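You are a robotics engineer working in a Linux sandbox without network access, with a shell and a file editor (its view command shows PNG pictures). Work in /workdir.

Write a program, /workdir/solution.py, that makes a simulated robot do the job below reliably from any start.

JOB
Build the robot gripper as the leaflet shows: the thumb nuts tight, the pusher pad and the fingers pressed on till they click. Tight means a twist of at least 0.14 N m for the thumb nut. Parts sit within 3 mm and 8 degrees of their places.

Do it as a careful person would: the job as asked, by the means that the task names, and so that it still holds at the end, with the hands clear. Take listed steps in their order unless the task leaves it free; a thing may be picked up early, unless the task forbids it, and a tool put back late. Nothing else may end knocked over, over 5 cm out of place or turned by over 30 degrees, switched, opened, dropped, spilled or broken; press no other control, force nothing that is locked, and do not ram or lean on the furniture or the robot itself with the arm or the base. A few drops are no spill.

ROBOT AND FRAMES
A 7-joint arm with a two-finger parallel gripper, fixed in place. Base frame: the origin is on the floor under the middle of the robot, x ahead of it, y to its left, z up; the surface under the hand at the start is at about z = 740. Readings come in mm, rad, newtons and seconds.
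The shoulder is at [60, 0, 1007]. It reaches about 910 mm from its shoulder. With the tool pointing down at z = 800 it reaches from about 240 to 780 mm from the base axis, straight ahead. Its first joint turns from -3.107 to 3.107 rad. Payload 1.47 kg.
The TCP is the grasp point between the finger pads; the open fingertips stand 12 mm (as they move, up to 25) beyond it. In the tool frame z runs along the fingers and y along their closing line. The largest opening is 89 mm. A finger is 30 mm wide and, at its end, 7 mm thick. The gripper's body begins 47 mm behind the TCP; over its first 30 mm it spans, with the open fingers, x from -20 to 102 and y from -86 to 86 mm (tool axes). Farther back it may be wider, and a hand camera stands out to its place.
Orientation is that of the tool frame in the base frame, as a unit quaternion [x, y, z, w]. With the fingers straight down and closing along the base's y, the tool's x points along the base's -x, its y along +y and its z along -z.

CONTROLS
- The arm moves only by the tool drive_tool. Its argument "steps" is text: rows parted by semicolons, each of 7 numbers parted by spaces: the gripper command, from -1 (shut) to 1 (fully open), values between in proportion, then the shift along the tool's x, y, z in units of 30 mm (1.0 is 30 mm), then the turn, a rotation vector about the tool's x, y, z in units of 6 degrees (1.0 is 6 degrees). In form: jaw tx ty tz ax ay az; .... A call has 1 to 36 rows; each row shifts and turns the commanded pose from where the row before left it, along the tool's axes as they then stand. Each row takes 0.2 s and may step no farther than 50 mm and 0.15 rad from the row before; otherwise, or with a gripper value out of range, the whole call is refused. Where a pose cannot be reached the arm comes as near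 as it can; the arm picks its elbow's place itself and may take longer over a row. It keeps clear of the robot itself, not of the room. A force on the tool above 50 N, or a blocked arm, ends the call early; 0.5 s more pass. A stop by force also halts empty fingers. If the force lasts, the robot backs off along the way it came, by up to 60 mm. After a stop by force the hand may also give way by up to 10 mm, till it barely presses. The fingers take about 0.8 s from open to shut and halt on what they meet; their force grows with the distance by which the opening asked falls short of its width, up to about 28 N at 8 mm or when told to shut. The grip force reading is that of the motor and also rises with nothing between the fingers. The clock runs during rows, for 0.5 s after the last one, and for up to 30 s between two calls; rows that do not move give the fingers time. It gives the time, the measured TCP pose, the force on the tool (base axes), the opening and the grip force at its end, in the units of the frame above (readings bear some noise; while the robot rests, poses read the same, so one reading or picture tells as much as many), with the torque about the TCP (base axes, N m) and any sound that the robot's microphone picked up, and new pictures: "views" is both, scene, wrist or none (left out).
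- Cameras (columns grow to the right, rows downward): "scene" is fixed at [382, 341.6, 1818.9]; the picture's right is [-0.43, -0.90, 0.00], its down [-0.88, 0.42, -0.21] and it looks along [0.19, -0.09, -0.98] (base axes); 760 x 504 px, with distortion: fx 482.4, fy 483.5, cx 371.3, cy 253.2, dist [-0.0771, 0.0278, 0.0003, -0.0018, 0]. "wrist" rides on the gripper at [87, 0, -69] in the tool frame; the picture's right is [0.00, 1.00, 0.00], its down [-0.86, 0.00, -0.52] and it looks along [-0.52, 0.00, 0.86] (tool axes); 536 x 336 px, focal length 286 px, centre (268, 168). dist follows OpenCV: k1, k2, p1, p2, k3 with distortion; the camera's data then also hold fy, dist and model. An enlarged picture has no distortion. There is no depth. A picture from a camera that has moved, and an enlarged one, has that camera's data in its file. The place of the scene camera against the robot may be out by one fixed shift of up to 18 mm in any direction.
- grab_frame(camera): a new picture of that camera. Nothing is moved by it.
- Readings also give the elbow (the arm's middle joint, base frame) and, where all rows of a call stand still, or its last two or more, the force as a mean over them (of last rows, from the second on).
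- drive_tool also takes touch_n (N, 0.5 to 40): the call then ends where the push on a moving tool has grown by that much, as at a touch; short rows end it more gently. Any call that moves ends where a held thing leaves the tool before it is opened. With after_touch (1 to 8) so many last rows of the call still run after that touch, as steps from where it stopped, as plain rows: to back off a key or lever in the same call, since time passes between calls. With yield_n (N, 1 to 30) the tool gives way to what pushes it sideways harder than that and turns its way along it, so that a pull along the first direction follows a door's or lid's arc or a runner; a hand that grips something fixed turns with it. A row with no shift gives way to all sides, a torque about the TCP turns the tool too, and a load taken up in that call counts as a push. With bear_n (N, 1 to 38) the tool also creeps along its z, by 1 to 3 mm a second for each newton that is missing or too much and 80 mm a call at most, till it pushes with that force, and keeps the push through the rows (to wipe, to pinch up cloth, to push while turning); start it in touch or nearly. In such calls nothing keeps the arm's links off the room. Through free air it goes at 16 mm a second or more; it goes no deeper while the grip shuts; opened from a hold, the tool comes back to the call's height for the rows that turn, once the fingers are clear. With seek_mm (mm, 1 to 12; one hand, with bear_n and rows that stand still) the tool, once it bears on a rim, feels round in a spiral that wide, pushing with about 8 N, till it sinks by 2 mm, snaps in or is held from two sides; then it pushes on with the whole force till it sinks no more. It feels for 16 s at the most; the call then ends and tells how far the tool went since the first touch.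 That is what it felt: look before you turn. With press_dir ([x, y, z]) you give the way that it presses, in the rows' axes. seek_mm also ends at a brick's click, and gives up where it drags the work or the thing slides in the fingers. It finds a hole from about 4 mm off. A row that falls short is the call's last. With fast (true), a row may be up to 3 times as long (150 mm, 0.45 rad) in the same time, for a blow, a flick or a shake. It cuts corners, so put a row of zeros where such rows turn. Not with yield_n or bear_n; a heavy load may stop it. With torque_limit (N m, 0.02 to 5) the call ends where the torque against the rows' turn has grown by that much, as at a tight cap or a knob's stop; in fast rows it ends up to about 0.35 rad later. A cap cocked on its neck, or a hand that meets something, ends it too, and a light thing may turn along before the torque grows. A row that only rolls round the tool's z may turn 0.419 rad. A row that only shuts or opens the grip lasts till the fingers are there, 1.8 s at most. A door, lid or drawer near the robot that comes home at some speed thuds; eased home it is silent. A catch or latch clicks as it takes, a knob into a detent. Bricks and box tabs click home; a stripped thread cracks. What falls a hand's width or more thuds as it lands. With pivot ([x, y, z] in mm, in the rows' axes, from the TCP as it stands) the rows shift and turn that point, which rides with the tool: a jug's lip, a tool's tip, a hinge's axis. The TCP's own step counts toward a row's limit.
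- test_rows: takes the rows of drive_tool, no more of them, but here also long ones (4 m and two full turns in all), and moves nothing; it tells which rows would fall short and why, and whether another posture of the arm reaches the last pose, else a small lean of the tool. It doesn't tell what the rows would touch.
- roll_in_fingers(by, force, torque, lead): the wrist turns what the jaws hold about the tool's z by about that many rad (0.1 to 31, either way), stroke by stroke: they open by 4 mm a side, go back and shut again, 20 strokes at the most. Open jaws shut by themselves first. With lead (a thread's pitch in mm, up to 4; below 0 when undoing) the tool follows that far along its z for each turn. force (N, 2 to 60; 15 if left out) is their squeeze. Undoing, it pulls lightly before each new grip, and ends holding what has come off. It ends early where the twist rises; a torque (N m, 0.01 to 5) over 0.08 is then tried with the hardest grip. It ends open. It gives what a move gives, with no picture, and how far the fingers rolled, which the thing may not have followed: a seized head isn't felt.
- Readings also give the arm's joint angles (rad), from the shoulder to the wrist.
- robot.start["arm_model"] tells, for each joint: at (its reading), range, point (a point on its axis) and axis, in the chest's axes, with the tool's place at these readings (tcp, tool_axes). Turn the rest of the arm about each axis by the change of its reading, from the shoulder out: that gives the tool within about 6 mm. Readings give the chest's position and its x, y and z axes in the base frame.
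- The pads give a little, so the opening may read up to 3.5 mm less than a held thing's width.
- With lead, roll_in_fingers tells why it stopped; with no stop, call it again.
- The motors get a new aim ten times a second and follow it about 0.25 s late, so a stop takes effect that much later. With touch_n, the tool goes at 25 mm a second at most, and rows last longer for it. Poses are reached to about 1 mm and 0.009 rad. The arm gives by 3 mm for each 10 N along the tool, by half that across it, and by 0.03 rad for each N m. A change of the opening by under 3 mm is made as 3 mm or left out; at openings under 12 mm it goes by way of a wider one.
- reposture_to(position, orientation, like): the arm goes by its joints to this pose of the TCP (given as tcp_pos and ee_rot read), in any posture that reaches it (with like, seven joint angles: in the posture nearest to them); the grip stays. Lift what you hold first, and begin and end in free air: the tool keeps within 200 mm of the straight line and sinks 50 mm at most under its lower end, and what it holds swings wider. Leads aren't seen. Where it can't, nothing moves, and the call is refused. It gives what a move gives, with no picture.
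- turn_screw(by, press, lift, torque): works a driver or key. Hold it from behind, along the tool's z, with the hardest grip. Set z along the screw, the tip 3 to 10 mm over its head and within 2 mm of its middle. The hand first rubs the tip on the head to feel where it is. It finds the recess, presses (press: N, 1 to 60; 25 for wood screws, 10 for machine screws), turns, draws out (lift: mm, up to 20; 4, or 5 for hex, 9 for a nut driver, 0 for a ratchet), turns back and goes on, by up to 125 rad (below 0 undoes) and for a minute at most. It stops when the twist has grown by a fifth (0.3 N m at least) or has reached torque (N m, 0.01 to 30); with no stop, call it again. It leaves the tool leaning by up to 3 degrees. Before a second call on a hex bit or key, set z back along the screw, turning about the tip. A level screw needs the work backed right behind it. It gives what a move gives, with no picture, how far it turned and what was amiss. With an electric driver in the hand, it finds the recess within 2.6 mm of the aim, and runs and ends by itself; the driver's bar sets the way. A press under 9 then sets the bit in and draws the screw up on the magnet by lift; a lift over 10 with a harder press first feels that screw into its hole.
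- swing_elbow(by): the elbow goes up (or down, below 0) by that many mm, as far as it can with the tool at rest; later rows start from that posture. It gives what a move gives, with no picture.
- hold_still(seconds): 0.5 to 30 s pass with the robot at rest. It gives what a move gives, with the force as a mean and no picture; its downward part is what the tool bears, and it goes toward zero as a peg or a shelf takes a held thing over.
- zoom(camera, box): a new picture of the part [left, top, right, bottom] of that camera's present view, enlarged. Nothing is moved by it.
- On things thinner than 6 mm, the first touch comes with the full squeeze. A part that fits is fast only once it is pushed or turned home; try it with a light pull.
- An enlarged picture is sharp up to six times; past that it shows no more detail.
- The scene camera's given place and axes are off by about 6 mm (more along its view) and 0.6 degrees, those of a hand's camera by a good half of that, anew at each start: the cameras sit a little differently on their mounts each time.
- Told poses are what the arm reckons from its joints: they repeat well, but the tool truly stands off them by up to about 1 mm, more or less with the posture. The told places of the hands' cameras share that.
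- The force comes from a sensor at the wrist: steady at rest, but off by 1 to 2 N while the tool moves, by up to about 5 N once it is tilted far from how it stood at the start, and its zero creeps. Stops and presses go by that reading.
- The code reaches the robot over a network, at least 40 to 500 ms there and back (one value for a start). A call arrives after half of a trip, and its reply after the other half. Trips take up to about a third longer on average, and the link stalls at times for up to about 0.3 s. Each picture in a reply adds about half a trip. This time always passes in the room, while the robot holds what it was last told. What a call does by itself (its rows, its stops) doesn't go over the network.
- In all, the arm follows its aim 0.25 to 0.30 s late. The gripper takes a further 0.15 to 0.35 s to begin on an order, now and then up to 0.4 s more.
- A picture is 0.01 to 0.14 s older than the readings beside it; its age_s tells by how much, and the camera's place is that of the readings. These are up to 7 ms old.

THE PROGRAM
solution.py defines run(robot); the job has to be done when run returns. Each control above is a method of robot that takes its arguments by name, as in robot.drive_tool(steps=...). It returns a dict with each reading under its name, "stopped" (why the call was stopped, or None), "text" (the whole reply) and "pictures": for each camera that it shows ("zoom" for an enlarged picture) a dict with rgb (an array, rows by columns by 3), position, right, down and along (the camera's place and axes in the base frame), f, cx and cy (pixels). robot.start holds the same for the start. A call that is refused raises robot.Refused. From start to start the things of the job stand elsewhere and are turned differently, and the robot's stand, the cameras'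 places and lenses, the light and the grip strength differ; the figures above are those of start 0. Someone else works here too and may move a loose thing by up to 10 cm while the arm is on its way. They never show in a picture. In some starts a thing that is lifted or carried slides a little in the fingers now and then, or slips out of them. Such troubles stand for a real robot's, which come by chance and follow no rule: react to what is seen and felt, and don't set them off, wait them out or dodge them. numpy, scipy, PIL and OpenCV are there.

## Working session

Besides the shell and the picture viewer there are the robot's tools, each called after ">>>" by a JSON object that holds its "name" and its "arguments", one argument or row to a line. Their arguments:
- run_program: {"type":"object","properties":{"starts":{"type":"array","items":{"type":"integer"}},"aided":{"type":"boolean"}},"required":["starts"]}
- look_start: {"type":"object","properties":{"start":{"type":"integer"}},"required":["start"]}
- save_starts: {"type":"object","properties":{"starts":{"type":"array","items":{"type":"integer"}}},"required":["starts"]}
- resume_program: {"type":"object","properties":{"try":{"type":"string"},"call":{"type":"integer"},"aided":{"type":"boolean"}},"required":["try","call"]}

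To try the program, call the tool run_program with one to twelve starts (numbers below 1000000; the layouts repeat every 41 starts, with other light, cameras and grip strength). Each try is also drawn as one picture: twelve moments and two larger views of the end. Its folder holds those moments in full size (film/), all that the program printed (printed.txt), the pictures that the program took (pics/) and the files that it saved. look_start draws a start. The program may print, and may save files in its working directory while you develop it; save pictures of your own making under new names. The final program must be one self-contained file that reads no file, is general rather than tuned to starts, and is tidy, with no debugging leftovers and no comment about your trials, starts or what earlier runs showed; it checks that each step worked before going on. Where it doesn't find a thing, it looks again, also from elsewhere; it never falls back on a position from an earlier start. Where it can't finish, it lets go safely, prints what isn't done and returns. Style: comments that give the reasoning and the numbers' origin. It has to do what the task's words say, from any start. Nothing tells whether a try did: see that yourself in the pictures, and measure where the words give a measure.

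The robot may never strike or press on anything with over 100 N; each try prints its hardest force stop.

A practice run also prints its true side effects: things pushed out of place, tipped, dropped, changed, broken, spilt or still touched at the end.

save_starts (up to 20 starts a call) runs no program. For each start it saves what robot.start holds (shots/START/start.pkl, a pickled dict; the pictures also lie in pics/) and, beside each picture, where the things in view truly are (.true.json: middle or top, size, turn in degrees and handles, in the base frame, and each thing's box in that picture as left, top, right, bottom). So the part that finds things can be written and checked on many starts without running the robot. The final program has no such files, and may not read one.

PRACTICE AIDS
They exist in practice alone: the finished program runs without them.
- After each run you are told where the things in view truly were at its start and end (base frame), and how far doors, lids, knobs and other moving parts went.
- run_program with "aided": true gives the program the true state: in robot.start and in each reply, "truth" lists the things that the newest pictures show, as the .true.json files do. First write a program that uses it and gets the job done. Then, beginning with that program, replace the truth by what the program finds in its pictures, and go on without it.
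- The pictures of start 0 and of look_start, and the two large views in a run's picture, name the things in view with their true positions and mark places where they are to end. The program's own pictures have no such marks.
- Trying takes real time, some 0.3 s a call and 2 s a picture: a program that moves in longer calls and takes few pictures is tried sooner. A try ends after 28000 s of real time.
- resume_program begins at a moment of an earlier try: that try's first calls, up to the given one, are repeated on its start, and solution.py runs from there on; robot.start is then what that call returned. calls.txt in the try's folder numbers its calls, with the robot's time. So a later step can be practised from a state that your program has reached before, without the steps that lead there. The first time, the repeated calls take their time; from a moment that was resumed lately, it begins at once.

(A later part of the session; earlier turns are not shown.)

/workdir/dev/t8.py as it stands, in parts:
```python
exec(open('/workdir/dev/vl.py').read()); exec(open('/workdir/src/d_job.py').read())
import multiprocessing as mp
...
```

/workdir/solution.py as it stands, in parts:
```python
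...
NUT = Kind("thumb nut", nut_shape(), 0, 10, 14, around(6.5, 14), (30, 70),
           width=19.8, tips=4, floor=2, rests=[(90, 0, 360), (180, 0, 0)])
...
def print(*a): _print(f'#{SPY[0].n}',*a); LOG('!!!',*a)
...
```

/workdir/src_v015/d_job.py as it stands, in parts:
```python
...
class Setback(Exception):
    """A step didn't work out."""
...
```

```bash
cd /workdir && cat src/[a-z]_*.py > solution.py && python3 -m py_compile solution.py && (python3 -m pyflakes solution.py 2>/dev/null || true); awk 'length>120' solution.py; wc -l solution.py; sed -n '/    def insert/,$p' solution.py
```

```text
1389 solution.py
    def insert(self, step, goal):
        """Lowers the held part towards the tool pose goal. Returns whether it went in."""
        arm = self.arm
        # Aiming 3.5 mm too deep makes a light push, by the arm's give. Not where the fingertips would touch.
        deepest = step.rest - (0 if step.kind in (SPRING, COVER) else 3.5)
        for side_step in SIDE_STEPS:
            aim = pose(apply(pose(yaw=heading_of(goal)), (*side_step, 0))) @ goal
            arm.go(raised(aim, step.lead_in + 8), raised(aim, step.lead_in + 3))
            # Gently at first: a part that stands on a rim swings in the fingers under about 10 N.
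            arm.sink(raised(aim, deepest), 6, 2)
            if step.rest + 1.2 < arm.at[2, 3] - aim[2, 3] < step.guided:
                arm.sink(raised(aim, deepest - 3), 16, 2)
            if arm.at[2, 3] - aim[2, 3] < step.rest + 2.3:      # on a rim it stands 3 mm higher at least
                return True
            arm.go(raised(aim, step.lead_in + 8))
        return False

    def bring(self, step):
        """Fetches the part and leaves it on its seat, which is returned. Part and seat are measured from one
        place, 25 mm above the assembly, so that the errors of the arm and the camera largely cancel."""
        kind, arm = step.kind, self.arm
        turn = self.fetch(step)
        for doubt in (False, True, True):
            seat = self.body @ step.place @ turn
            hover = raised(seat, self.top() + 25 - seat[2, 3]) @ inv(self.held)
            if kind is COVER:       # held right above the body it would hide it
                hover = pose(apply(pose(yaw=heading_of(hover)), (-90, 0, 0))) @ hover
            self.travel(hover, hover[2, 3])
            self.see_held(doubt)
            seat = self.seat_of(step)
            goal = seat @ turn @ inv(self.held)
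            arm.go(raised(goal, self.top() + 25 - seat[2, 3]))
            if self.insert(step, goal):
                left = arm.at
                self.let_go()
                opening = arm.opening
                arm.set_opening(AJAR)
                arm.go(raised(goal, 55))
                if self.is_on(kind, seat) or arm.clicked:       # what has clicked home mustn't be pulled
                    return seat
                arm.set_opening(opening)        # most likely it stands cocked where it was left: off again
                self.take(kind, left, self.held)
                arm.go(raised(left, step.lead_in + 30))
        raise Setback(f"the {kind.name} doesn't go in")

    # ---- making it fast

    def press_home(self, kind, T):
        """Presses on the part's top with shut fingers, harder each time, till it clicks."""
        arm = self.arm
        top = hand(apply(T, (-7 * (kind is FINGER), 0, kind.height + tip_reach(0))), heading_of(arm.aim))
        # A finger's post stands 7 mm off its middle and is 37 mm high: only a push that slants outwards
        # bears on both pins alike.
        slant = 0.15 * T[:3, 0] * (kind is FINGER)
        # The arm gives by 1 mm for about 1.6 N, so the depths below make 20 to 38 N; push fits need up to 30.
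        # As it gives, the hand would drift away from the shoulder by 0.3 mm for each mm, so it aims inwards.
        way = apply(pose(yaw=bearing(top)), (-0.3, 0, -1)) + slant
        arm.set_opening(0)
        arm.go(raised(top, 30), raised(top, 3), step=8)
        for depth in (13, 17, 21, 24):
            if not arm.clicked:
                unloaded = np.array(arm.reading["ft_force"])
                arm.sink(pose(depth * way) @ top, 38, 1.5)
                force = np.array(arm.reading["ft_force"]) - unloaded
                if force[2] > 10:   # next time gives way to most of what was felt sideways, beyond the slant
                    way[:2] += 0.75 * (force[:2] / force[2] + slant[:2])
                arm.go(raised(top, 3), step=6)
        arm.go(raised(top, 20))
        arm.set_opening(AJAR)
        arm.go(raised(top, 45))
        if not arm.clicked:
            raise Setback(f"the {kind.name} didn't click")

    def stroke(self):
        """Turns the nut between the fingers by up to 250 degrees. Returns the most twist that it bore at rest."""
        arm, twists = self.arm, [0.0]
        unloaded = arm.reading["ft_torque"][2]
        arm.grip(0)
        if arm.grips(NUT) and not arm.go(arm.aim @ pose(yaw=250), torque_limit=0.1):    # running free takes 0.02 N m
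            # In motion the twist reads too high, so the rest goes by steps of 3 degrees, each 0.04 N m at most.
            # The pads may first slide round the knurl by 45 degrees till they bite.
            while twists[-1] < SNUG and len(twists) < 30 and wrist_turn(arm.aim) > -155:
                arm.drive([arm.aim @ pose(yaw=3)])
                twists.append(arm.reading["ft_torque"][2] - unloaded)
        return max(twists)

    def tighten(self, T):
        """Turns the nut down to its seat T; its 6 mm of thread take nine strokes. Between them the fingers open
        less than roll_in_fingers would open them, as their corners then brush the cover's boss."""
        arm, loose, most = self.arm, NUT.width + 5.5, 0.0
        # The fingertips stay at one height, 8 mm up, and the knurl (4 to 14 mm up) slides down between the pads.
        grip = hand(apply(T, (0, 0, 8 + tip_reach(NUT.width))), bearing(T))
        wound = grip @ pose(yaw=-125)
        arm.set_opening(loose)
        arm.go(raised(wound, 25))
        if arm.go(wound, step=5, touch_n=5):
            for _ in range(12):
                most = max(most, self.stroke())
                arm.grip(loose)
                if most >= SNUG:
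                    break
                arm.go(wound)
        arm.go(raised(arm.aim, 60))
        arm.set_opening(AJAR)
        arm.unwind(raised(grip, 58))
        if most < TIGHT:
            raise Setback(f"the {NUT.name} didn't get tight")

    # ---- the steps

    def attempt(self, step, again):
        """Does what is left of the step, and checks each part of it in a picture."""
        kind, seat = step.kind, None
        if self.body is None:
            self.find_body()
        if again:       # the part may be on its seat already, where it hides its host
            self.stand_over(self.body @ step.place)
            self.see_assembly()
            seat = self.body @ step.place
        if seat is None or not self.is_on(kind, seat):
            self.arm.clicked = False
            seat = self.bring(step)
        if kind is NUT:
            self.tighten(seat)
        elif kind in (PAD, FINGER) and not self.arm.clicked:
            self.press_home(kind, seat)
        if kind in (NUT, PAD, FINGER) and not self.sits(kind, seat):
            raise Setback(f"the {kind.name} isn't home")

    def complete(self, step):
        for again in range(TRIES):
            try:
                self.attempt(step, again)
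                step.done = True
                return
            except Setback as setback:
                print(f"Setback: {setback}.")
                self.tiles, self.leads = [], {}     # things may have moved
                if self.arm.load:
                    with suppress(Setback):
                        self.put_back()
        raise DeadEnd(f"the {step.kind.name} couldn't be fitted")


def run(robot):
    job = Job(robot)
    try:
        for step in job.steps:
            job.complete(step)
        print("The gripper is built.")
    except DeadEnd as reason:       # the fingers are empty by then
        print(f"Stopped: {reason}. Not done:", ", ".join(step.kind.name for step in job.steps if not step.done))
    with suppress(Setback):
        job.arm.rise(HIGH)
```

```bash
cd /workdir && python3 - <<'EOF'
p='src/d_job.py'; s=open(p).read()
a='''            raise Setback(f"the {NUT.name} didn't get tight")
'''
assert s.count(a)==1
s=s.replace(a,a+'''        print(f"A {NUT.name} is tight at {most:.2f} N m.")
''')
open(p,'w').write(s)
EOF
cat src/[a-z]_*.py > solution.py && python3 -m py_compile solution.py && cp solution.py /workdir/dev/final_v1.py && md5sum solution.py
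```

```text
585397a867d97958478ec88ae0d005eb  solution.py
```

>>> {"name": "run_program", "arguments": {
  "starts": [20,21,22,23,24,25,26,27,28,29]
}}

```text
start 20: the program ran to its end; ended at 1142 s after 502 calls; force stops 0; side effects: none; picture: runs/049_start20/film.png
truly, at the start (base frame, mm): gripper body middle [502.0, -59.0, 780.0], turned -5.0 degrees; red spring middle [625.0, 140.0, 777.0], turned -94.0 degrees; piston middle [545.0, 146.0, 796.0], turned -94.0 degrees; base jaw middle [454.0, 333.0, 779.0], turned -94.0 degrees; grip sleeve middle [545.0, -211.0, 770.0], turned -91.0 degrees; base jaw middle [447.0, 248.0, 779.0], turned -94.0 degrees; grip sleeve middle [544.0, -296.0, 770.0], turned -91.0 degrees; base jaw middle [441.0, 163.0, 779.0], turned -94.0 degrees; grip sleeve middle [542.0, -381.0, 770.0], turned -91.0 degrees; gripper cover middle [585.0, 283.0, 770.0], turned -94.0 degrees; gripper finger middle [465.0, -210.0, 778.0], turned -91.0 degrees; thumb nut middle [625.0, -213.0, 767.0], turned -91.0 degrees; gripper finger middle [464.0, -295.0, 778.0], turned -91.0 degrees; thumb nut middle [624.0, -297.0, 767.0], turned -91.0 degrees; gripper finger middle [462.0, -380.0, 778.0], turned -91.0 degrees; thumb nut middle [622.0, -382.0, 767.0], turned -91.0 degrees
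truly, at the end (base frame, mm): gripper body middle [502.0, -59.0, 780.0], turned -6.0 degrees; base jaw middle [469.0, -74.0, 807.0], turned -156.0 degrees; grip sleeve middle [530.0, -79.0, 844.0], turned -103.0 degrees; base jaw middle [506.0, -23.0, 807.0], turned 84.0 degrees; grip sleeve middle [506.0, -25.0, 844.0], turned 24.0 degrees; base jaw middle [531.0, -80.0, 807.0], turned -36.0 degrees; grip sleeve middle [471.0, -73.0, 844.0], turned -39.0 degrees; gripper cover middle [502.0, -59.0, 814.0], turned -126.0 degrees; gripper finger middle [535.0, -83.0, 837.0], turned -36.0 degrees; thumb nut middle [465.0, -33.0, 819.0], turned -128.0 degrees; gripper finger middle [506.0, -18.0, 837.0], turned 84.0 degrees; thumb nut middle [497.0, -104.0, 819.0], turned 170.0 degrees; gripper finger middle [464.0, -76.0, 837.0], turned -156.0 degrees; thumb nut middle [543.0, -41.0, 819.0], turned -62.0 degrees; pusher pad middle [502.0, -59.0, 837.0], turned -154.0 degrees; gripper fittings board middle [544.0, -296.0, 750.0], turned -91.0 degrees
A thumb nut is tight at 0.23 N m.
A thumb nut is tight at 0.23 N m.
A thumb nut is tight at 0.22 N m.
The gripper is built.

start 21: the program ran to its end; ended at 1336 s after 557 calls; force stops 0; side effects: none; picture: runs/049_start21/film.png
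truly, at the start (base frame, mm): gripper body middle [578.0, 152.0, 780.0], turned 138.0 degrees; red spring middle [690.0, 381.0, 777.0], turned -78.0 degrees; piston middle [612.0, 365.0, 796.0], turned -78.0 degrees; base jaw middle [472.0, 519.0, 779.0], turned -78.0 degrees; grip sleeve middle [569.0, -73.0, 770.0], turned -80.0 degrees; base jaw middle [490.0, 436.0, 779.0], turned -78.0 degrees; grip sleeve middle [584.0, -156.0, 770.0], turned -80.0 degrees; base jaw middle [507.0, 353.0, 779.0], turned -78.0 degrees; grip sleeve middle [600.0, -240.0, 770.0], turned -80.0 degrees; gripper cover middle [612.0, 508.0, 770.0], turned -78.0 degrees; gripper finger middle [490.0, -87.0, 778.0], turned -80.0 degrees; thumb nut middle [648.0, -58.0, 767.0], turned -80.0 degrees; gripper finger middle [506.0, -171.0, 778.0], turned -80.0 degrees; thumb nut middle [663.0, -142.0, 767.0], turned -80.0 degrees; gripper finger middle [521.0, -255.0, 778.0], turned -80.0 degrees; thumb nut middle [678.0, -226.0, 767.0], turned -80.0 degrees
truly, at the end (base frame, mm): gripper body middle [578.0, 152.0, 780.0], turned 138.0 degrees; base jaw middle [554.0, 125.0, 807.0], turned -132.0 degrees; grip sleeve middle [569.0, -73.0, 770.0], turned -80.0 degrees; base jaw middle [567.0, 186.0, 807.0], turned 108.0 degrees; grip sleeve middle [584.0, -156.0, 770.0], turned -80.0 degrees; grip sleeve middle [600.0, -240.0, 770.0], turned -80.0 degrees; gripper cover middle [577.0, 152.0, 814.0], turned -102.0 degrees; gripper finger middle [618.0, 143.0, 837.0], turned -12.0 degrees; thumb nut middle [534.0, 161.0, 819.0], turned -96.0 degrees; gripper finger middle [422.0, -12.0, 750.0], turned 155.0 degrees; thumb nut middle [592.0, 109.0, 819.0], turned -164.0 degrees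; gripper finger middle [565.0, 191.0, 837.0], turned 108.0 degrees; thumb nut middle [608.0, 185.0, 819.0], turned -40.0 degrees; pusher pad middle [578.0, 152.0, 837.0], turned -129.0 degrees; gripper fittings board middle [584.0, -156.0, 750.0], turned -80.0 degrees
A thumb nut is tight at 0.26 N m.
A thumb nut is tight at 0.24 N m.
A thumb nut is tight at 0.24 N m.
Setback: the finger slipped out of the fingers.
Stopped: no finger was found within reach. Not done: finger, sleeve, sleeve, sleeve

start 22: the program ran to its end; ended at 1299 s after 539 calls; force stops 0; side effects: none; picture: runs/049_start22/film.png
truly, at the start (base frame, mm): gripper body middle [492.0, -21.0, 780.0], turned 25.0 degrees; red spring middle [651.0, 157.0, 777.0], turned -90.0 degrees; piston middle [571.0, 157.0, 796.0], turned -90.0 degrees; base jaw middle [465.0, 336.0, 779.0], turned -90.0 degrees; grip sleeve middle [558.0, -276.0, 770.0], turned -109.0 degrees; base jaw middle [466.0, 251.0, 779.0], turned -90.0 degrees; grip sleeve middle [530.0, -357.0, 770.0], turned -109.0 degrees; base jaw middle [466.0, 166.0, 779.0], turned -90.0 degrees; grip sleeve middle [503.0, -437.0, 770.0], turned -109.0 degrees; gripper cover middle [600.0, 297.0, 770.0], turned -90.0 degrees; gripper finger middle [482.0, -250.0, 778.0], turned -109.0 degrees; thumb nut middle [633.0, -302.0, 767.0], turned -109.0 degrees; gripper finger middle [455.0, -331.0, 778.0], turned -109.0 degrees; thumb nut middle [606.0, -382.0, 767.0], turned -109.0 degrees; gripper finger middle [427.0, -411.0, 778.0], turned -109.0 degrees; thumb nut middle [579.0, -463.0, 767.0], turned -109.0 degrees
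truly, at the end (base frame, mm): gripper body middle [492.0, -22.0, 780.0], turned 25.0 degrees; base jaw middle [527.0, -25.0, 807.0], turned -5.0 degrees; grip sleeve middle [478.0, 8.0, 844.0], turned -145.0 degrees; base jaw middle [471.0, -51.0, 807.0], turned -125.0 degrees; grip sleeve middle [472.0, -50.0, 844.0], turned -17.0 degrees; base jaw middle [477.0, 10.0, 807.0], turned 115.0 degrees; grip sleeve middle [525.0, -25.0, 844.0], turned -70.0 degrees; gripper cover middle [492.0, -22.0, 814.0], turned -95.0 degrees; gripper finger middle [475.0, 14.0, 837.0], turned 114.0 degrees; thumb nut middle [511.0, -63.0, 819.0], turned -171.0 degrees; gripper finger middle [468.0, -55.0, 837.0], turned -125.0 degrees; thumb nut middle [518.0, 15.0, 819.0], turned -44.0 degrees; gripper finger middle [533.0, -26.0, 837.0], turned -5.0 degrees; thumb nut middle [447.0, -18.0, 819.0], turned -97.0 degrees; pusher pad middle [492.0, -22.0, 837.0], turned -174.0 degrees; robot gripper leaflet middle [847.0, -68.0, 873.0], turned -87.0 degrees
A thumb nut is tight at 0.23 N m.
A thumb nut is tight at 0.22 N m.
A thumb nut is tight at 0.23 N m.
Setback: the finger slipped out of the fingers.
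Setback: the finger slipped out of the fingers.
The gripper is built.

start 23: the program ran to its end; ended at 1127 s after 475 calls; force stops 0; side effects: none; picture: runs/049_start23/film.png
truly, at the start (base frame, mm): gripper body middle [560.0, 17.0, 780.0], turned 145.0 degrees; red spring middle [663.0, 208.0, 777.0], turned -86.0 degrees; piston middle [583.0, 202.0, 796.0], turned -86.0 degrees; base jaw middle [465.0, 374.0, 779.0], turned -86.0 degrees; grip sleeve middle [579.0, -220.0, 770.0], turned -114.0 degrees; base jaw middle [471.0, 289.0, 779.0], turned -86.0 degrees; grip sleeve middle [544.0, -298.0, 770.0], turned -114.0 degrees; base jaw middle [478.0, 204.0, 779.0], turned -86.0 degrees; grip sleeve middle [510.0, -376.0, 770.0], turned -114.0 degrees; gripper cover middle [603.0, 344.0, 770.0], turned -86.0 degrees; gripper finger middle [505.0, -188.0, 778.0], turned -114.0 degrees; thumb nut middle [652.0, -253.0, 767.0], turned -114.0 degrees; gripper finger middle [471.0, -266.0, 778.0], turned -114.0 degrees; thumb nut middle [617.0, -331.0, 767.0], turned -114.0 degrees; gripper finger middle [437.0, -343.0, 778.0], turned -114.0 degrees; thumb nut middle [583.0, -408.0, 767.0], turned -114.0 degrees
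truly, at the end (base frame, mm): gripper body middle [560.0, 17.0, 780.0], turned 145.0 degrees; base jaw middle [540.0, -12.0, 807.0], turned -125.0 degrees; grip sleeve middle [594.0, 14.0, 844.0], turned -96.0 degrees; base jaw middle [545.0, 50.0, 807.0], turned 115.0 degrees; grip sleeve middle [546.0, 48.0, 844.0], turned -146.0 degrees; base jaw middle [596.0, 14.0, 807.0], turned -5.0 degrees; grip sleeve middle [541.0, -10.0, 844.0], turned -17.0 degrees; gripper cover middle [560.0, 17.0, 814.0], turned -96.0 degrees; gripper finger middle [601.0, 13.0, 837.0], turned -6.0 degrees; thumb nut middle [515.0, 21.0, 819.0], turned -117.0 degrees; gripper finger middle [542.0, 54.0, 837.0], turned 115.0 degrees; thumb nut middle [578.0, -24.0, 819.0], turned -171.0 degrees; gripper finger middle [537.0, -16.0, 837.0], turned -125.0 degrees; thumb nut middle [586.0, 54.0, 819.0], turned -47.0 degrees; pusher pad middle [560.0, 17.0, 837.0], turned -119.0 degrees; gripper fittings board middle [544.0, -298.0, 750.0], turned -114.0 degrees
A thumb nut is tight at 0.22 N m.
A thumb nut is tight at 0.21 N m.
A thumb nut is tight at 0.26 N m.
The gripper is built.

start 24: the program ran to its end; ended at 1482 s after 560 calls; force stops 0; side effects: none; picture: runs/049_start24/film.png
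truly, at the start (base frame, mm): gripper body middle [511.0, -61.0, 780.0], turned 141.0 degrees; red spring middle [686.0, 135.0, 777.0], turned -82.0 degrees; piston middle [606.0, 124.0, 796.0], turned -82.0 degrees; base jaw middle [477.0, 288.0, 779.0], turned -82.0 degrees; grip sleeve middle [567.0, -301.0, 770.0], turned -107.0 degrees; base jaw middle [489.0, 203.0, 779.0], turned -82.0 degrees; grip sleeve middle [543.0, -382.0, 770.0], turned -107.0 degrees; base jaw middle [501.0, 119.0, 779.0], turned -82.0 degrees; grip sleeve middle [518.0, -463.0, 770.0], turned -107.0 degrees; gripper cover middle [617.0, 266.0, 770.0], turned -82.0 degrees; gripper finger middle [491.0, -277.0, 778.0], turned -107.0 degrees; thumb nut middle [644.0, -324.0, 767.0], turned -107.0 degrees; gripper finger middle [466.0, -359.0, 778.0], turned -107.0 degrees; thumb nut middle [619.0, -405.0, 767.0], turned -107.0 degrees; gripper finger middle [442.0, -440.0, 778.0], turned -107.0 degrees; thumb nut middle [595.0, -487.0, 767.0], turned -107.0 degrees
truly, at the end (base frame, mm): gripper body middle [511.0, -62.0, 780.0], turned 141.0 degrees; base jaw middle [547.0, -67.0, 807.0], turned -9.0 degrees; grip sleeve middle [499.0, -30.0, 844.0], turned -146.0 degrees; base jaw middle [489.0, -89.0, 807.0], turned -129.0 degrees; grip sleeve middle [491.0, -87.0, 844.0], turned -17.0 degrees; base jaw middle [499.0, -28.0, 807.0], turned 111.0 degrees; grip sleeve middle [545.0, -67.0, 844.0], turned -74.0 degrees; gripper cover middle [512.0, -62.0, 814.0], turned -99.0 degrees; gripper finger middle [497.0, -23.0, 837.0], turned 110.0 degrees; thumb nut middle [527.0, -104.0, 819.0], turned -161.0 degrees; gripper finger middle [486.0, -93.0, 837.0], turned -129.0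 degrees; thumb nut middle [540.0, -27.0, 819.0], turned -41.0 degrees; gripper finger middle [552.0, -68.0, 837.0], turned -10.0 degrees; thumb nut middle [467.0, -54.0, 819.0], turned -101.0 degrees; pusher pad middle [511.0, -62.0, 837.0], turned -171.0 degrees; gripper parts board middle [578.0, 216.0, 755.0], turned -82.0 degrees
Setback: the thumb nut slipped out of the fingers.
A thumb nut is tight at 0.26 N m.
A thumb nut is tight at 0.24 N m.
A thumb nut is tight at 0.23 N m.
Setback: the finger slipped out of the fingers.
The gripper is built.

start 25: the program ran to its end; ended at 1437 s after 553 calls; force stops 0; side effects: none; picture: runs/049_start25/film.png
truly, at the start (base frame, mm): gripper body middle [420.0, 177.0, 780.0], turned -96.0 degrees; red spring middle [569.0, 372.0, 777.0], turned -100.0 degrees; piston middle [491.0, 386.0, 796.0], turned -100.0 degrees; base jaw middle [418.0, 581.0, 779.0], turned -100.0 degrees; grip sleeve middle [468.0, -72.0, 770.0], turned -81.0 degrees; base jaw middle [403.0, 497.0, 779.0], turned -100.0 degrees; grip sleeve middle [481.0, -156.0, 770.0], turned -81.0 degrees; base jaw middle [389.0, 413.0, 779.0], turned -100.0 degrees; grip sleeve middle [495.0, -240.0, 770.0], turned -81.0 degrees; gripper cover middle [544.0, 518.0, 770.0], turned -100.0 degrees; gripper finger middle [389.0, -85.0, 778.0], turned -81.0 degrees; thumb nut middle [547.0, -59.0, 767.0], turned -81.0 degrees; gripper finger middle [402.0, -169.0, 778.0], turned -81.0 degrees; thumb nut middle [560.0, -143.0, 767.0], turned -81.0 degrees; gripper finger middle [416.0, -253.0, 778.0], turned -81.0 degrees; thumb nut middle [574.0, -227.0, 767.0], turned -81.0 degrees
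truly, at the end (base frame, mm): gripper body middle [420.0, 176.0, 780.0], turned -96.0 degrees; base jaw middle [456.0, 172.0, 807.0], turned -6.0 degrees; grip sleeve middle [406.0, 206.0, 844.0], turned 45.0 degrees; base jaw middle [399.0, 147.0, 807.0], turned -125.0 degrees; grip sleeve middle [400.0, 149.0, 844.0], turned -6.0 degrees; base jaw middle [405.0, 208.0, 807.0], turned 114.0 degrees; grip sleeve middle [454.0, 172.0, 844.0], turned -58.0 degrees; gripper cover middle [419.0, 176.0, 814.0], turned -96.0 degrees; gripper finger middle [403.0, 213.0, 837.0], turned 114.0 degrees; thumb nut middle [438.0, 135.0, 819.0], turned -152.0 degrees; gripper finger middle [396.0, 143.0, 837.0], turned -125.0 degrees; thumb nut middle [446.0, 212.0, 819.0], turned -33.0 degrees; gripper finger middle [461.0, 172.0, 837.0], turned -5.0 degrees; thumb nut middle [375.0, 180.0, 819.0], turned -92.0 degrees; pusher pad middle [420.0, 176.0, 837.0], turned -33.0 degrees; robot gripper leaflet middle [777.0, 151.0, 873.0], turned -94.0 degrees
Setback: the piston slipped out of the fingers.
Setback: the jaw slipped out of the fingers.
A thumb nut is tight at 0.21 N m.
A thumb nut is tight at 0.22 N m.
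A thumb nut is tight at 0.25 N m.
The gripper is built.

start 26: the program ran to its end; ended at 1114 s after 474 calls; force stops 0; side effects: none; picture: runs/049_start26/film.png
truly, at the start (base frame, mm): gripper body middle [444.0, 45.0, 780.0], turned 132.0 degrees; red spring middle [572.0, 266.0, 777.0], turned -85.0 degrees; piston middle [492.0, 258.0, 796.0], turned -85.0 degrees; base jaw middle [371.0, 428.0, 779.0], turned -85.0 degrees; grip sleeve middle [397.0, -172.0, 770.0], turned -75.0 degrees; base jaw middle [379.0, 343.0, 779.0], turned -85.0 degrees; grip sleeve middle [419.0, -254.0, 770.0], turned -75.0 degrees; base jaw middle [387.0, 258.0, 779.0], turned -85.0 degrees; grip sleeve middle [441.0, -336.0, 770.0], turned -75.0 degrees; gripper cover middle [509.0, 400.0, 770.0], turned -85.0 degrees; gripper finger middle [320.0, -192.0, 778.0], turned -75.0 degrees; thumb nut middle [475.0, -152.0, 767.0], turned -75.0 degrees; gripper finger middle [342.0, -275.0, 778.0], turned -75.0 degrees; thumb nut middle [496.0, -234.0, 767.0], turned -75.0 degrees; gripper finger middle [363.0, -357.0, 778.0], turned -75.0 degrees; thumb nut middle [518.0, -316.0, 767.0], turned -75.0 degrees
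truly, at the end (base frame, mm): gripper body middle [443.0, 44.0, 780.0], turned 132.0 degrees; base jaw middle [418.0, 21.0, 807.0], turned -138.0 degrees; grip sleeve middle [476.0, 34.0, 844.0], turned -66.0 degrees; grip sleeve middle [437.0, 77.0, 844.0], turned -118.0 degrees; base jaw middle [478.0, 33.0, 807.0], turned -18.0 degrees; grip sleeve middle [419.0, 22.0, 844.0], turned 10.0 degrees; gripper cover middle [443.0, 45.0, 814.0], turned -108.0 degrees; gripper finger middle [482.0, 32.0, 837.0], turned -18.0 degrees; thumb nut middle [400.0, 58.0, 819.0], turned -107.0 degrees; gripper finger middle [435.0, 84.0, 837.0], turned 102.0 degrees; thumb nut middle [453.0, 0.0, 819.0], turned 171.0 degrees; gripper finger middle [414.0, 17.0, 837.0], turned -137.0 degrees; thumb nut middle [477.0, 75.0, 819.0], turned -22.0 degrees; pusher pad middle [444.0, 44.0, 837.0], turned -141.0 degrees; gripper fittings board middle [419.0, -254.0, 750.0], turned -75.0 degrees; robot gripper leaflet middle [776.0, 6.0, 873.0], turned -79.0 degrees
A thumb nut is tight at 0.28 N m.
A thumb nut is tight at 0.21 N m.
A thumb nut is tight at 0.24 N m.
The gripper is built.

start 27: the program ran to its end; ended at 1175 s after 460 calls; force stops 0; side effects: none; picture: runs/049_start27/film.png
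truly, at the start (base frame, mm): gripper body middle [493.0, 3.0, 780.0], turned 52.0 degrees; red spring middle [636.0, 281.0, 777.0], turned -67.0 degrees; piston middle [563.0, 249.0, 796.0], turned -67.0 degrees; base jaw middle [395.0, 373.0, 779.0], turned -67.0 degrees; grip sleeve middle [467.0, -211.0, 770.0], turned -73.0 degrees; base jaw middle [429.0, 295.0, 779.0], turned -67.0 degrees; grip sleeve middle [492.0, -293.0, 770.0], turned -73.0 degrees; base jaw middle [462.0, 217.0, 779.0], turned -67.0 degrees; grip sleeve middle [516.0, -374.0, 770.0], turned -73.0 degrees; gripper cover middle [535.0, 390.0, 770.0], turned -67.0 degrees; gripper finger middle [391.0, -234.0, 778.0], turned -73.0 degrees; thumb nut middle [544.0, -188.0, 767.0], turned -73.0 degrees; gripper finger middle [415.0, -316.0, 778.0], turned -73.0 degrees; thumb nut middle [569.0, -270.0, 767.0], turned -73.0 degrees; gripper finger middle [440.0, -397.0, 778.0], turned -73.0 degrees; thumb nut middle [593.0, -351.0, 767.0], turned -73.0 degrees
truly, at the end (base frame, mm): gripper body middle [493.0, 2.0, 780.0], turned 52.0 degrees; base jaw middle [488.0, -33.0, 807.0], turned -98.0 degrees; grip sleeve middle [525.0, 15.0, 844.0], turned -24.0 degrees; base jaw middle [466.0, 24.0, 807.0], turned 142.0 degrees; grip sleeve middle [467.0, 23.0, 844.0], turned -77.0 degrees; base jaw middle [527.0, 16.0, 807.0], turned 22.0 degrees; grip sleeve middle [489.0, -31.0, 844.0], turned 49.0 degrees; gripper cover middle [493.0, 3.0, 814.0], turned -68.0 degrees; gripper finger middle [532.0, 18.0, 837.0], turned 22.0 degrees; thumb nut middle [451.0, -14.0, 819.0], turned -64.0 degrees; gripper finger middle [462.0, 27.0, 837.0], turned 142.0 degrees; thumb nut middle [529.0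, -25.0, 819.0], turned -108.0 degrees; gripper finger middle [488.0, -38.0, 837.0], turned -98.0 degrees; thumb nut middle [500.0, 47.0, 819.0], turned 22.0 degrees; pusher pad middle [493.0, 2.0, 837.0], turned -77.0 degrees; gripper fittings board middle [492.0, -293.0, 750.0], turned -73.0 degrees
A thumb nut is tight at 0.24 N m.
A thumb nut is tight at 0.21 N m.
A thumb nut is tight at 0.22 N m.
The gripper is built.

start 28: the program ran to its end; ended at 1224 s after 488 calls; force stops 0; side effects: none; picture: runs/049_start28/film.png
truly, at the start (base frame, mm): gripper body middle [523.0, 62.0, 780.0], turned -148.0 degrees; red spring middle [633.0, 300.0, 777.0], turned -83.0 degrees; piston middle [553.0, 290.0, 796.0], turned -83.0 degrees; base jaw middle [426.0, 455.0, 779.0], turned -83.0 degrees; grip sleeve middle [488.0, -145.0, 770.0], turned -97.0 degrees; base jaw middle [437.0, 371.0, 779.0], turned -83.0 degrees; grip sleeve middle [477.0, -229.0, 770.0], turned -97.0 degrees; base jaw middle [448.0, 287.0, 779.0], turned -83.0 degrees; grip sleeve middle [466.0, -313.0, 770.0], turned -97.0 degrees; gripper cover middle [565.0, 432.0, 770.0], turned -83.0 degrees; gripper finger middle [408.0, -134.0, 778.0], turned -97.0 degrees; thumb nut middle [567.0, -155.0, 767.0], turned -97.0 degrees; gripper finger middle [397.0, -219.0, 778.0], turned -97.0 degrees; thumb nut middle [556.0, -239.0, 767.0], turned -97.0 degrees; gripper finger middle [387.0, -303.0, 778.0], turned -97.0 degrees; thumb nut middle [545.0, -323.0, 767.0], turned -97.0 degrees
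truly, at the end (base frame, mm): gripper body middle [522.0, 62.0, 780.0], turned -148.0 degrees; base jaw middle [541.0, 31.0, 807.0], turned -58.0 degrees; grip sleeve middle [539.0, 92.0, 844.0], turned -15.0 degrees; base jaw middle [486.0, 61.0, 807.0], turned -178.0 degrees; grip sleeve middle [488.0, 61.0, 844.0], turned -66.0 degrees; base jaw middle [539.0, 94.0, 807.0], turned 62.0 degrees; grip sleeve middle [541.0, 33.0, 844.0], turned -118.0 degrees; gripper cover middle [522.0, 62.0, 814.0], turned -148.0 degrees; gripper finger middle [542.0, 98.0, 837.0], turned 62.0 degrees; thumb nut middle [501.0, 22.0, 819.0], turned -38.0 degrees; gripper finger middle [481.0, 61.0, 837.0], turned -178.0 degrees; thumb nut middle [567.0, 63.0, 819.0], turned -89.0 degrees; gripper finger middle [544.0, 27.0, 837.0], turned -58.0 degrees; thumb nut middle [499.0, 100.0, 819.0], turned -155.0 degrees; pusher pad middle [522.0, 62.0, 837.0], turned -58.0 degrees; robot gripper leaflet middle [837.0, -35.0, 873.0], turned -90.0 degrees
A thumb nut is tight at 0.27 N m.
A thumb nut is tight at 0.22 N m.
A thumb nut is tight at 0.24 N m.
The gripper is built.

start 29: the program ran to its end; ended at 1182 s after 491 calls; force stops 0; side effects: none; picture: runs/049_start29/film.png
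truly, at the start (base frame, mm): gripper body middle [544.0, 1.0, 780.0], turned -52.0 degrees; red spring middle [615.0, 201.0, 777.0], turned -85.0 degrees; piston middle [535.0, 194.0, 796.0], turned -85.0 degrees; base jaw middle [416.0, 365.0, 779.0], turned -85.0 degrees; grip sleeve middle [474.0, -228.0, 770.0], turned -85.0 degrees; base jaw middle [423.0, 281.0, 779.0], turned -85.0 degrees; grip sleeve middle [482.0, -312.0, 770.0], turned -85.0 degrees; base jaw middle [429.0, 196.0, 779.0], turned -85.0 degrees; grip sleeve middle [489.0, -397.0, 770.0], turned -85.0 degrees; gripper cover middle [554.0, 336.0, 770.0], turned -85.0 degrees; gripper finger middle [395.0, -234.0, 778.0], turned -85.0 degrees; thumb nut middle [554.0, -221.0, 767.0], turned -85.0 degrees; gripper finger middle [402.0, -319.0, 778.0], turned -85.0 degrees; thumb nut middle [561.0, -305.0, 767.0], turned -85.0 degrees; gripper finger middle [409.0, -404.0, 778.0], turned -85.0 degrees; thumb nut middle [568.0, -390.0, 767.0], turned -85.0 degrees
truly, at the end (base frame, mm): gripper body middle [544.0, 0.0, 780.0], turned -53.0 degrees; base jaw middle [548.0, -36.0, 807.0], turned -83.0 degrees; grip sleeve middle [571.0, 21.0, 844.0], turned -21.0 degrees; base jaw middle [511.0, 13.0, 807.0], turned 157.0 degrees; grip sleeve middle [513.0, 12.0, 844.0], turned -73.0 degrees; base jaw middle [572.0, 22.0, 807.0], turned 37.0 degrees; grip sleeve middle [548.0, -34.0, 844.0], turned -125.0 degrees; gripper cover middle [543.0, 0.0, 814.0], turned -173.0 degrees; gripper finger middle [576.0, 25.0, 837.0], turned 37.0 degrees; thumb nut middle [508.0, -27.0, 819.0], turned -56.0 degrees; gripper finger middle [507.0, 15.0, 837.0], turned 157.0 degrees; thumb nut middle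 [585.0, -17.0, 819.0], turned -106.0 degrees; gripper finger middle [549.0, -41.0, 837.0], turned -83.0 degrees; thumb nut middle [538.0, 45.0, 819.0], turned -155.0 degrees; pusher pad middle [544.0, 0.0, 837.0], turned -78.0 degrees; robot gripper leaflet middle [825.0, 24.0, 873.0], turned -89.0 degrees
A thumb nut is tight at 0.25 N m.
A thumb nut is tight at 0.24 N m.
A thumb nut is tight at 0.25 N m.
The gripper is built.
```

```bash
cd /workdir && md5sum solution.py dev/final_v1.py && wc -l solution.py && ls runs | tail -15 && cat runs/049_start21/printed.txt && ls runs/049_start21 runs/049_start21/pics | head -100
```

```text
585397a867d97958478ec88ae0d005eb  solution.py
585397a867d97958478ec88ae0d005eb  dev/final_v1.py
1390 solution.py
045_start56
045_start59
046_start50
047_start50
048_start42
049_start20
049_start21
049_start22
049_start23
049_start24
049_start25
049_start26
049_start27
049_start28
049_start29
A thumb nut is tight at 0.26 N m.
A thumb nut is tight at 0.24 N m.
A thumb nut is tight at 0.24 N m.
Setback: the finger slipped out of the fingers.
Stopped: no finger was found within reach. Not done: finger, sleeve, sleeve, sleeve
runs/049_start21:
calls.txt
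film
film.png
pics
printed.txt
solution.py

runs/049_start21/pics:
000_scene.json
000_scene.png
000_wrist.json
000_wrist.png
004_zoom.json
004_zoom.png
006_zoom.json
006_zoom.png
009_zoom.json
009_zoom.png
011_zoom.json
011_zoom.png
013_zoom.json
013_zoom.png
016_zoom.json
016_zoom.png
018_zoom.json
018_zoom.png
020_zoom.json
020_zoom.png
023_zoom.json
023_zoom.png
025_zoom.json
025_zoom.png
028_zoom.json
028_zoom.png
031_zoom.json
031_zoom.png
033_zoom.json
033_zoom.png
036_zoom.json
036_zoom.png
039_zoom.json
039_zoom.png
042_zoom.json
042_zoom.png
048_zoom.json
048_zoom.png
049_zoom.json
049_zoom.png
060_zoom.json
060_zoom.png
063_zoom.json
063_zoom.png
069_zoom.json
069_zoom.png
070_zoom.json
070_zoom.png
080_zoom.json
080_zoom.png
083_zoom.json
083_zoom.png
089_zoom.json
089_zoom.png
090_zoom.json
090_zoom.png
106_zoom.json
106_zoom.png
108_zoom.json
108_zoom.png
115_zoom.json
115_zoom.png
116_zoom.json
116_zoom.png
125_zoom.json
125_zoom.png
128_zoom.json
128_zoom.png
131_zoom.json
131_zoom.png
137_zoom.json
137_zoom.png
138_zoom.json
138_zoom.png
147_zoom.json
147_zoom.png
149_zoom.json
149_zoom.png
155_zoom.json
155_zoom.png
156_zoom.json
156_zoom.png
165_zoom.json
165_zoom.png
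167_zoom.json
167_zoom.png
173_zoom.json
173_zoom.png
174_zoom.json
174_zoom.png
175_zoom.json
```

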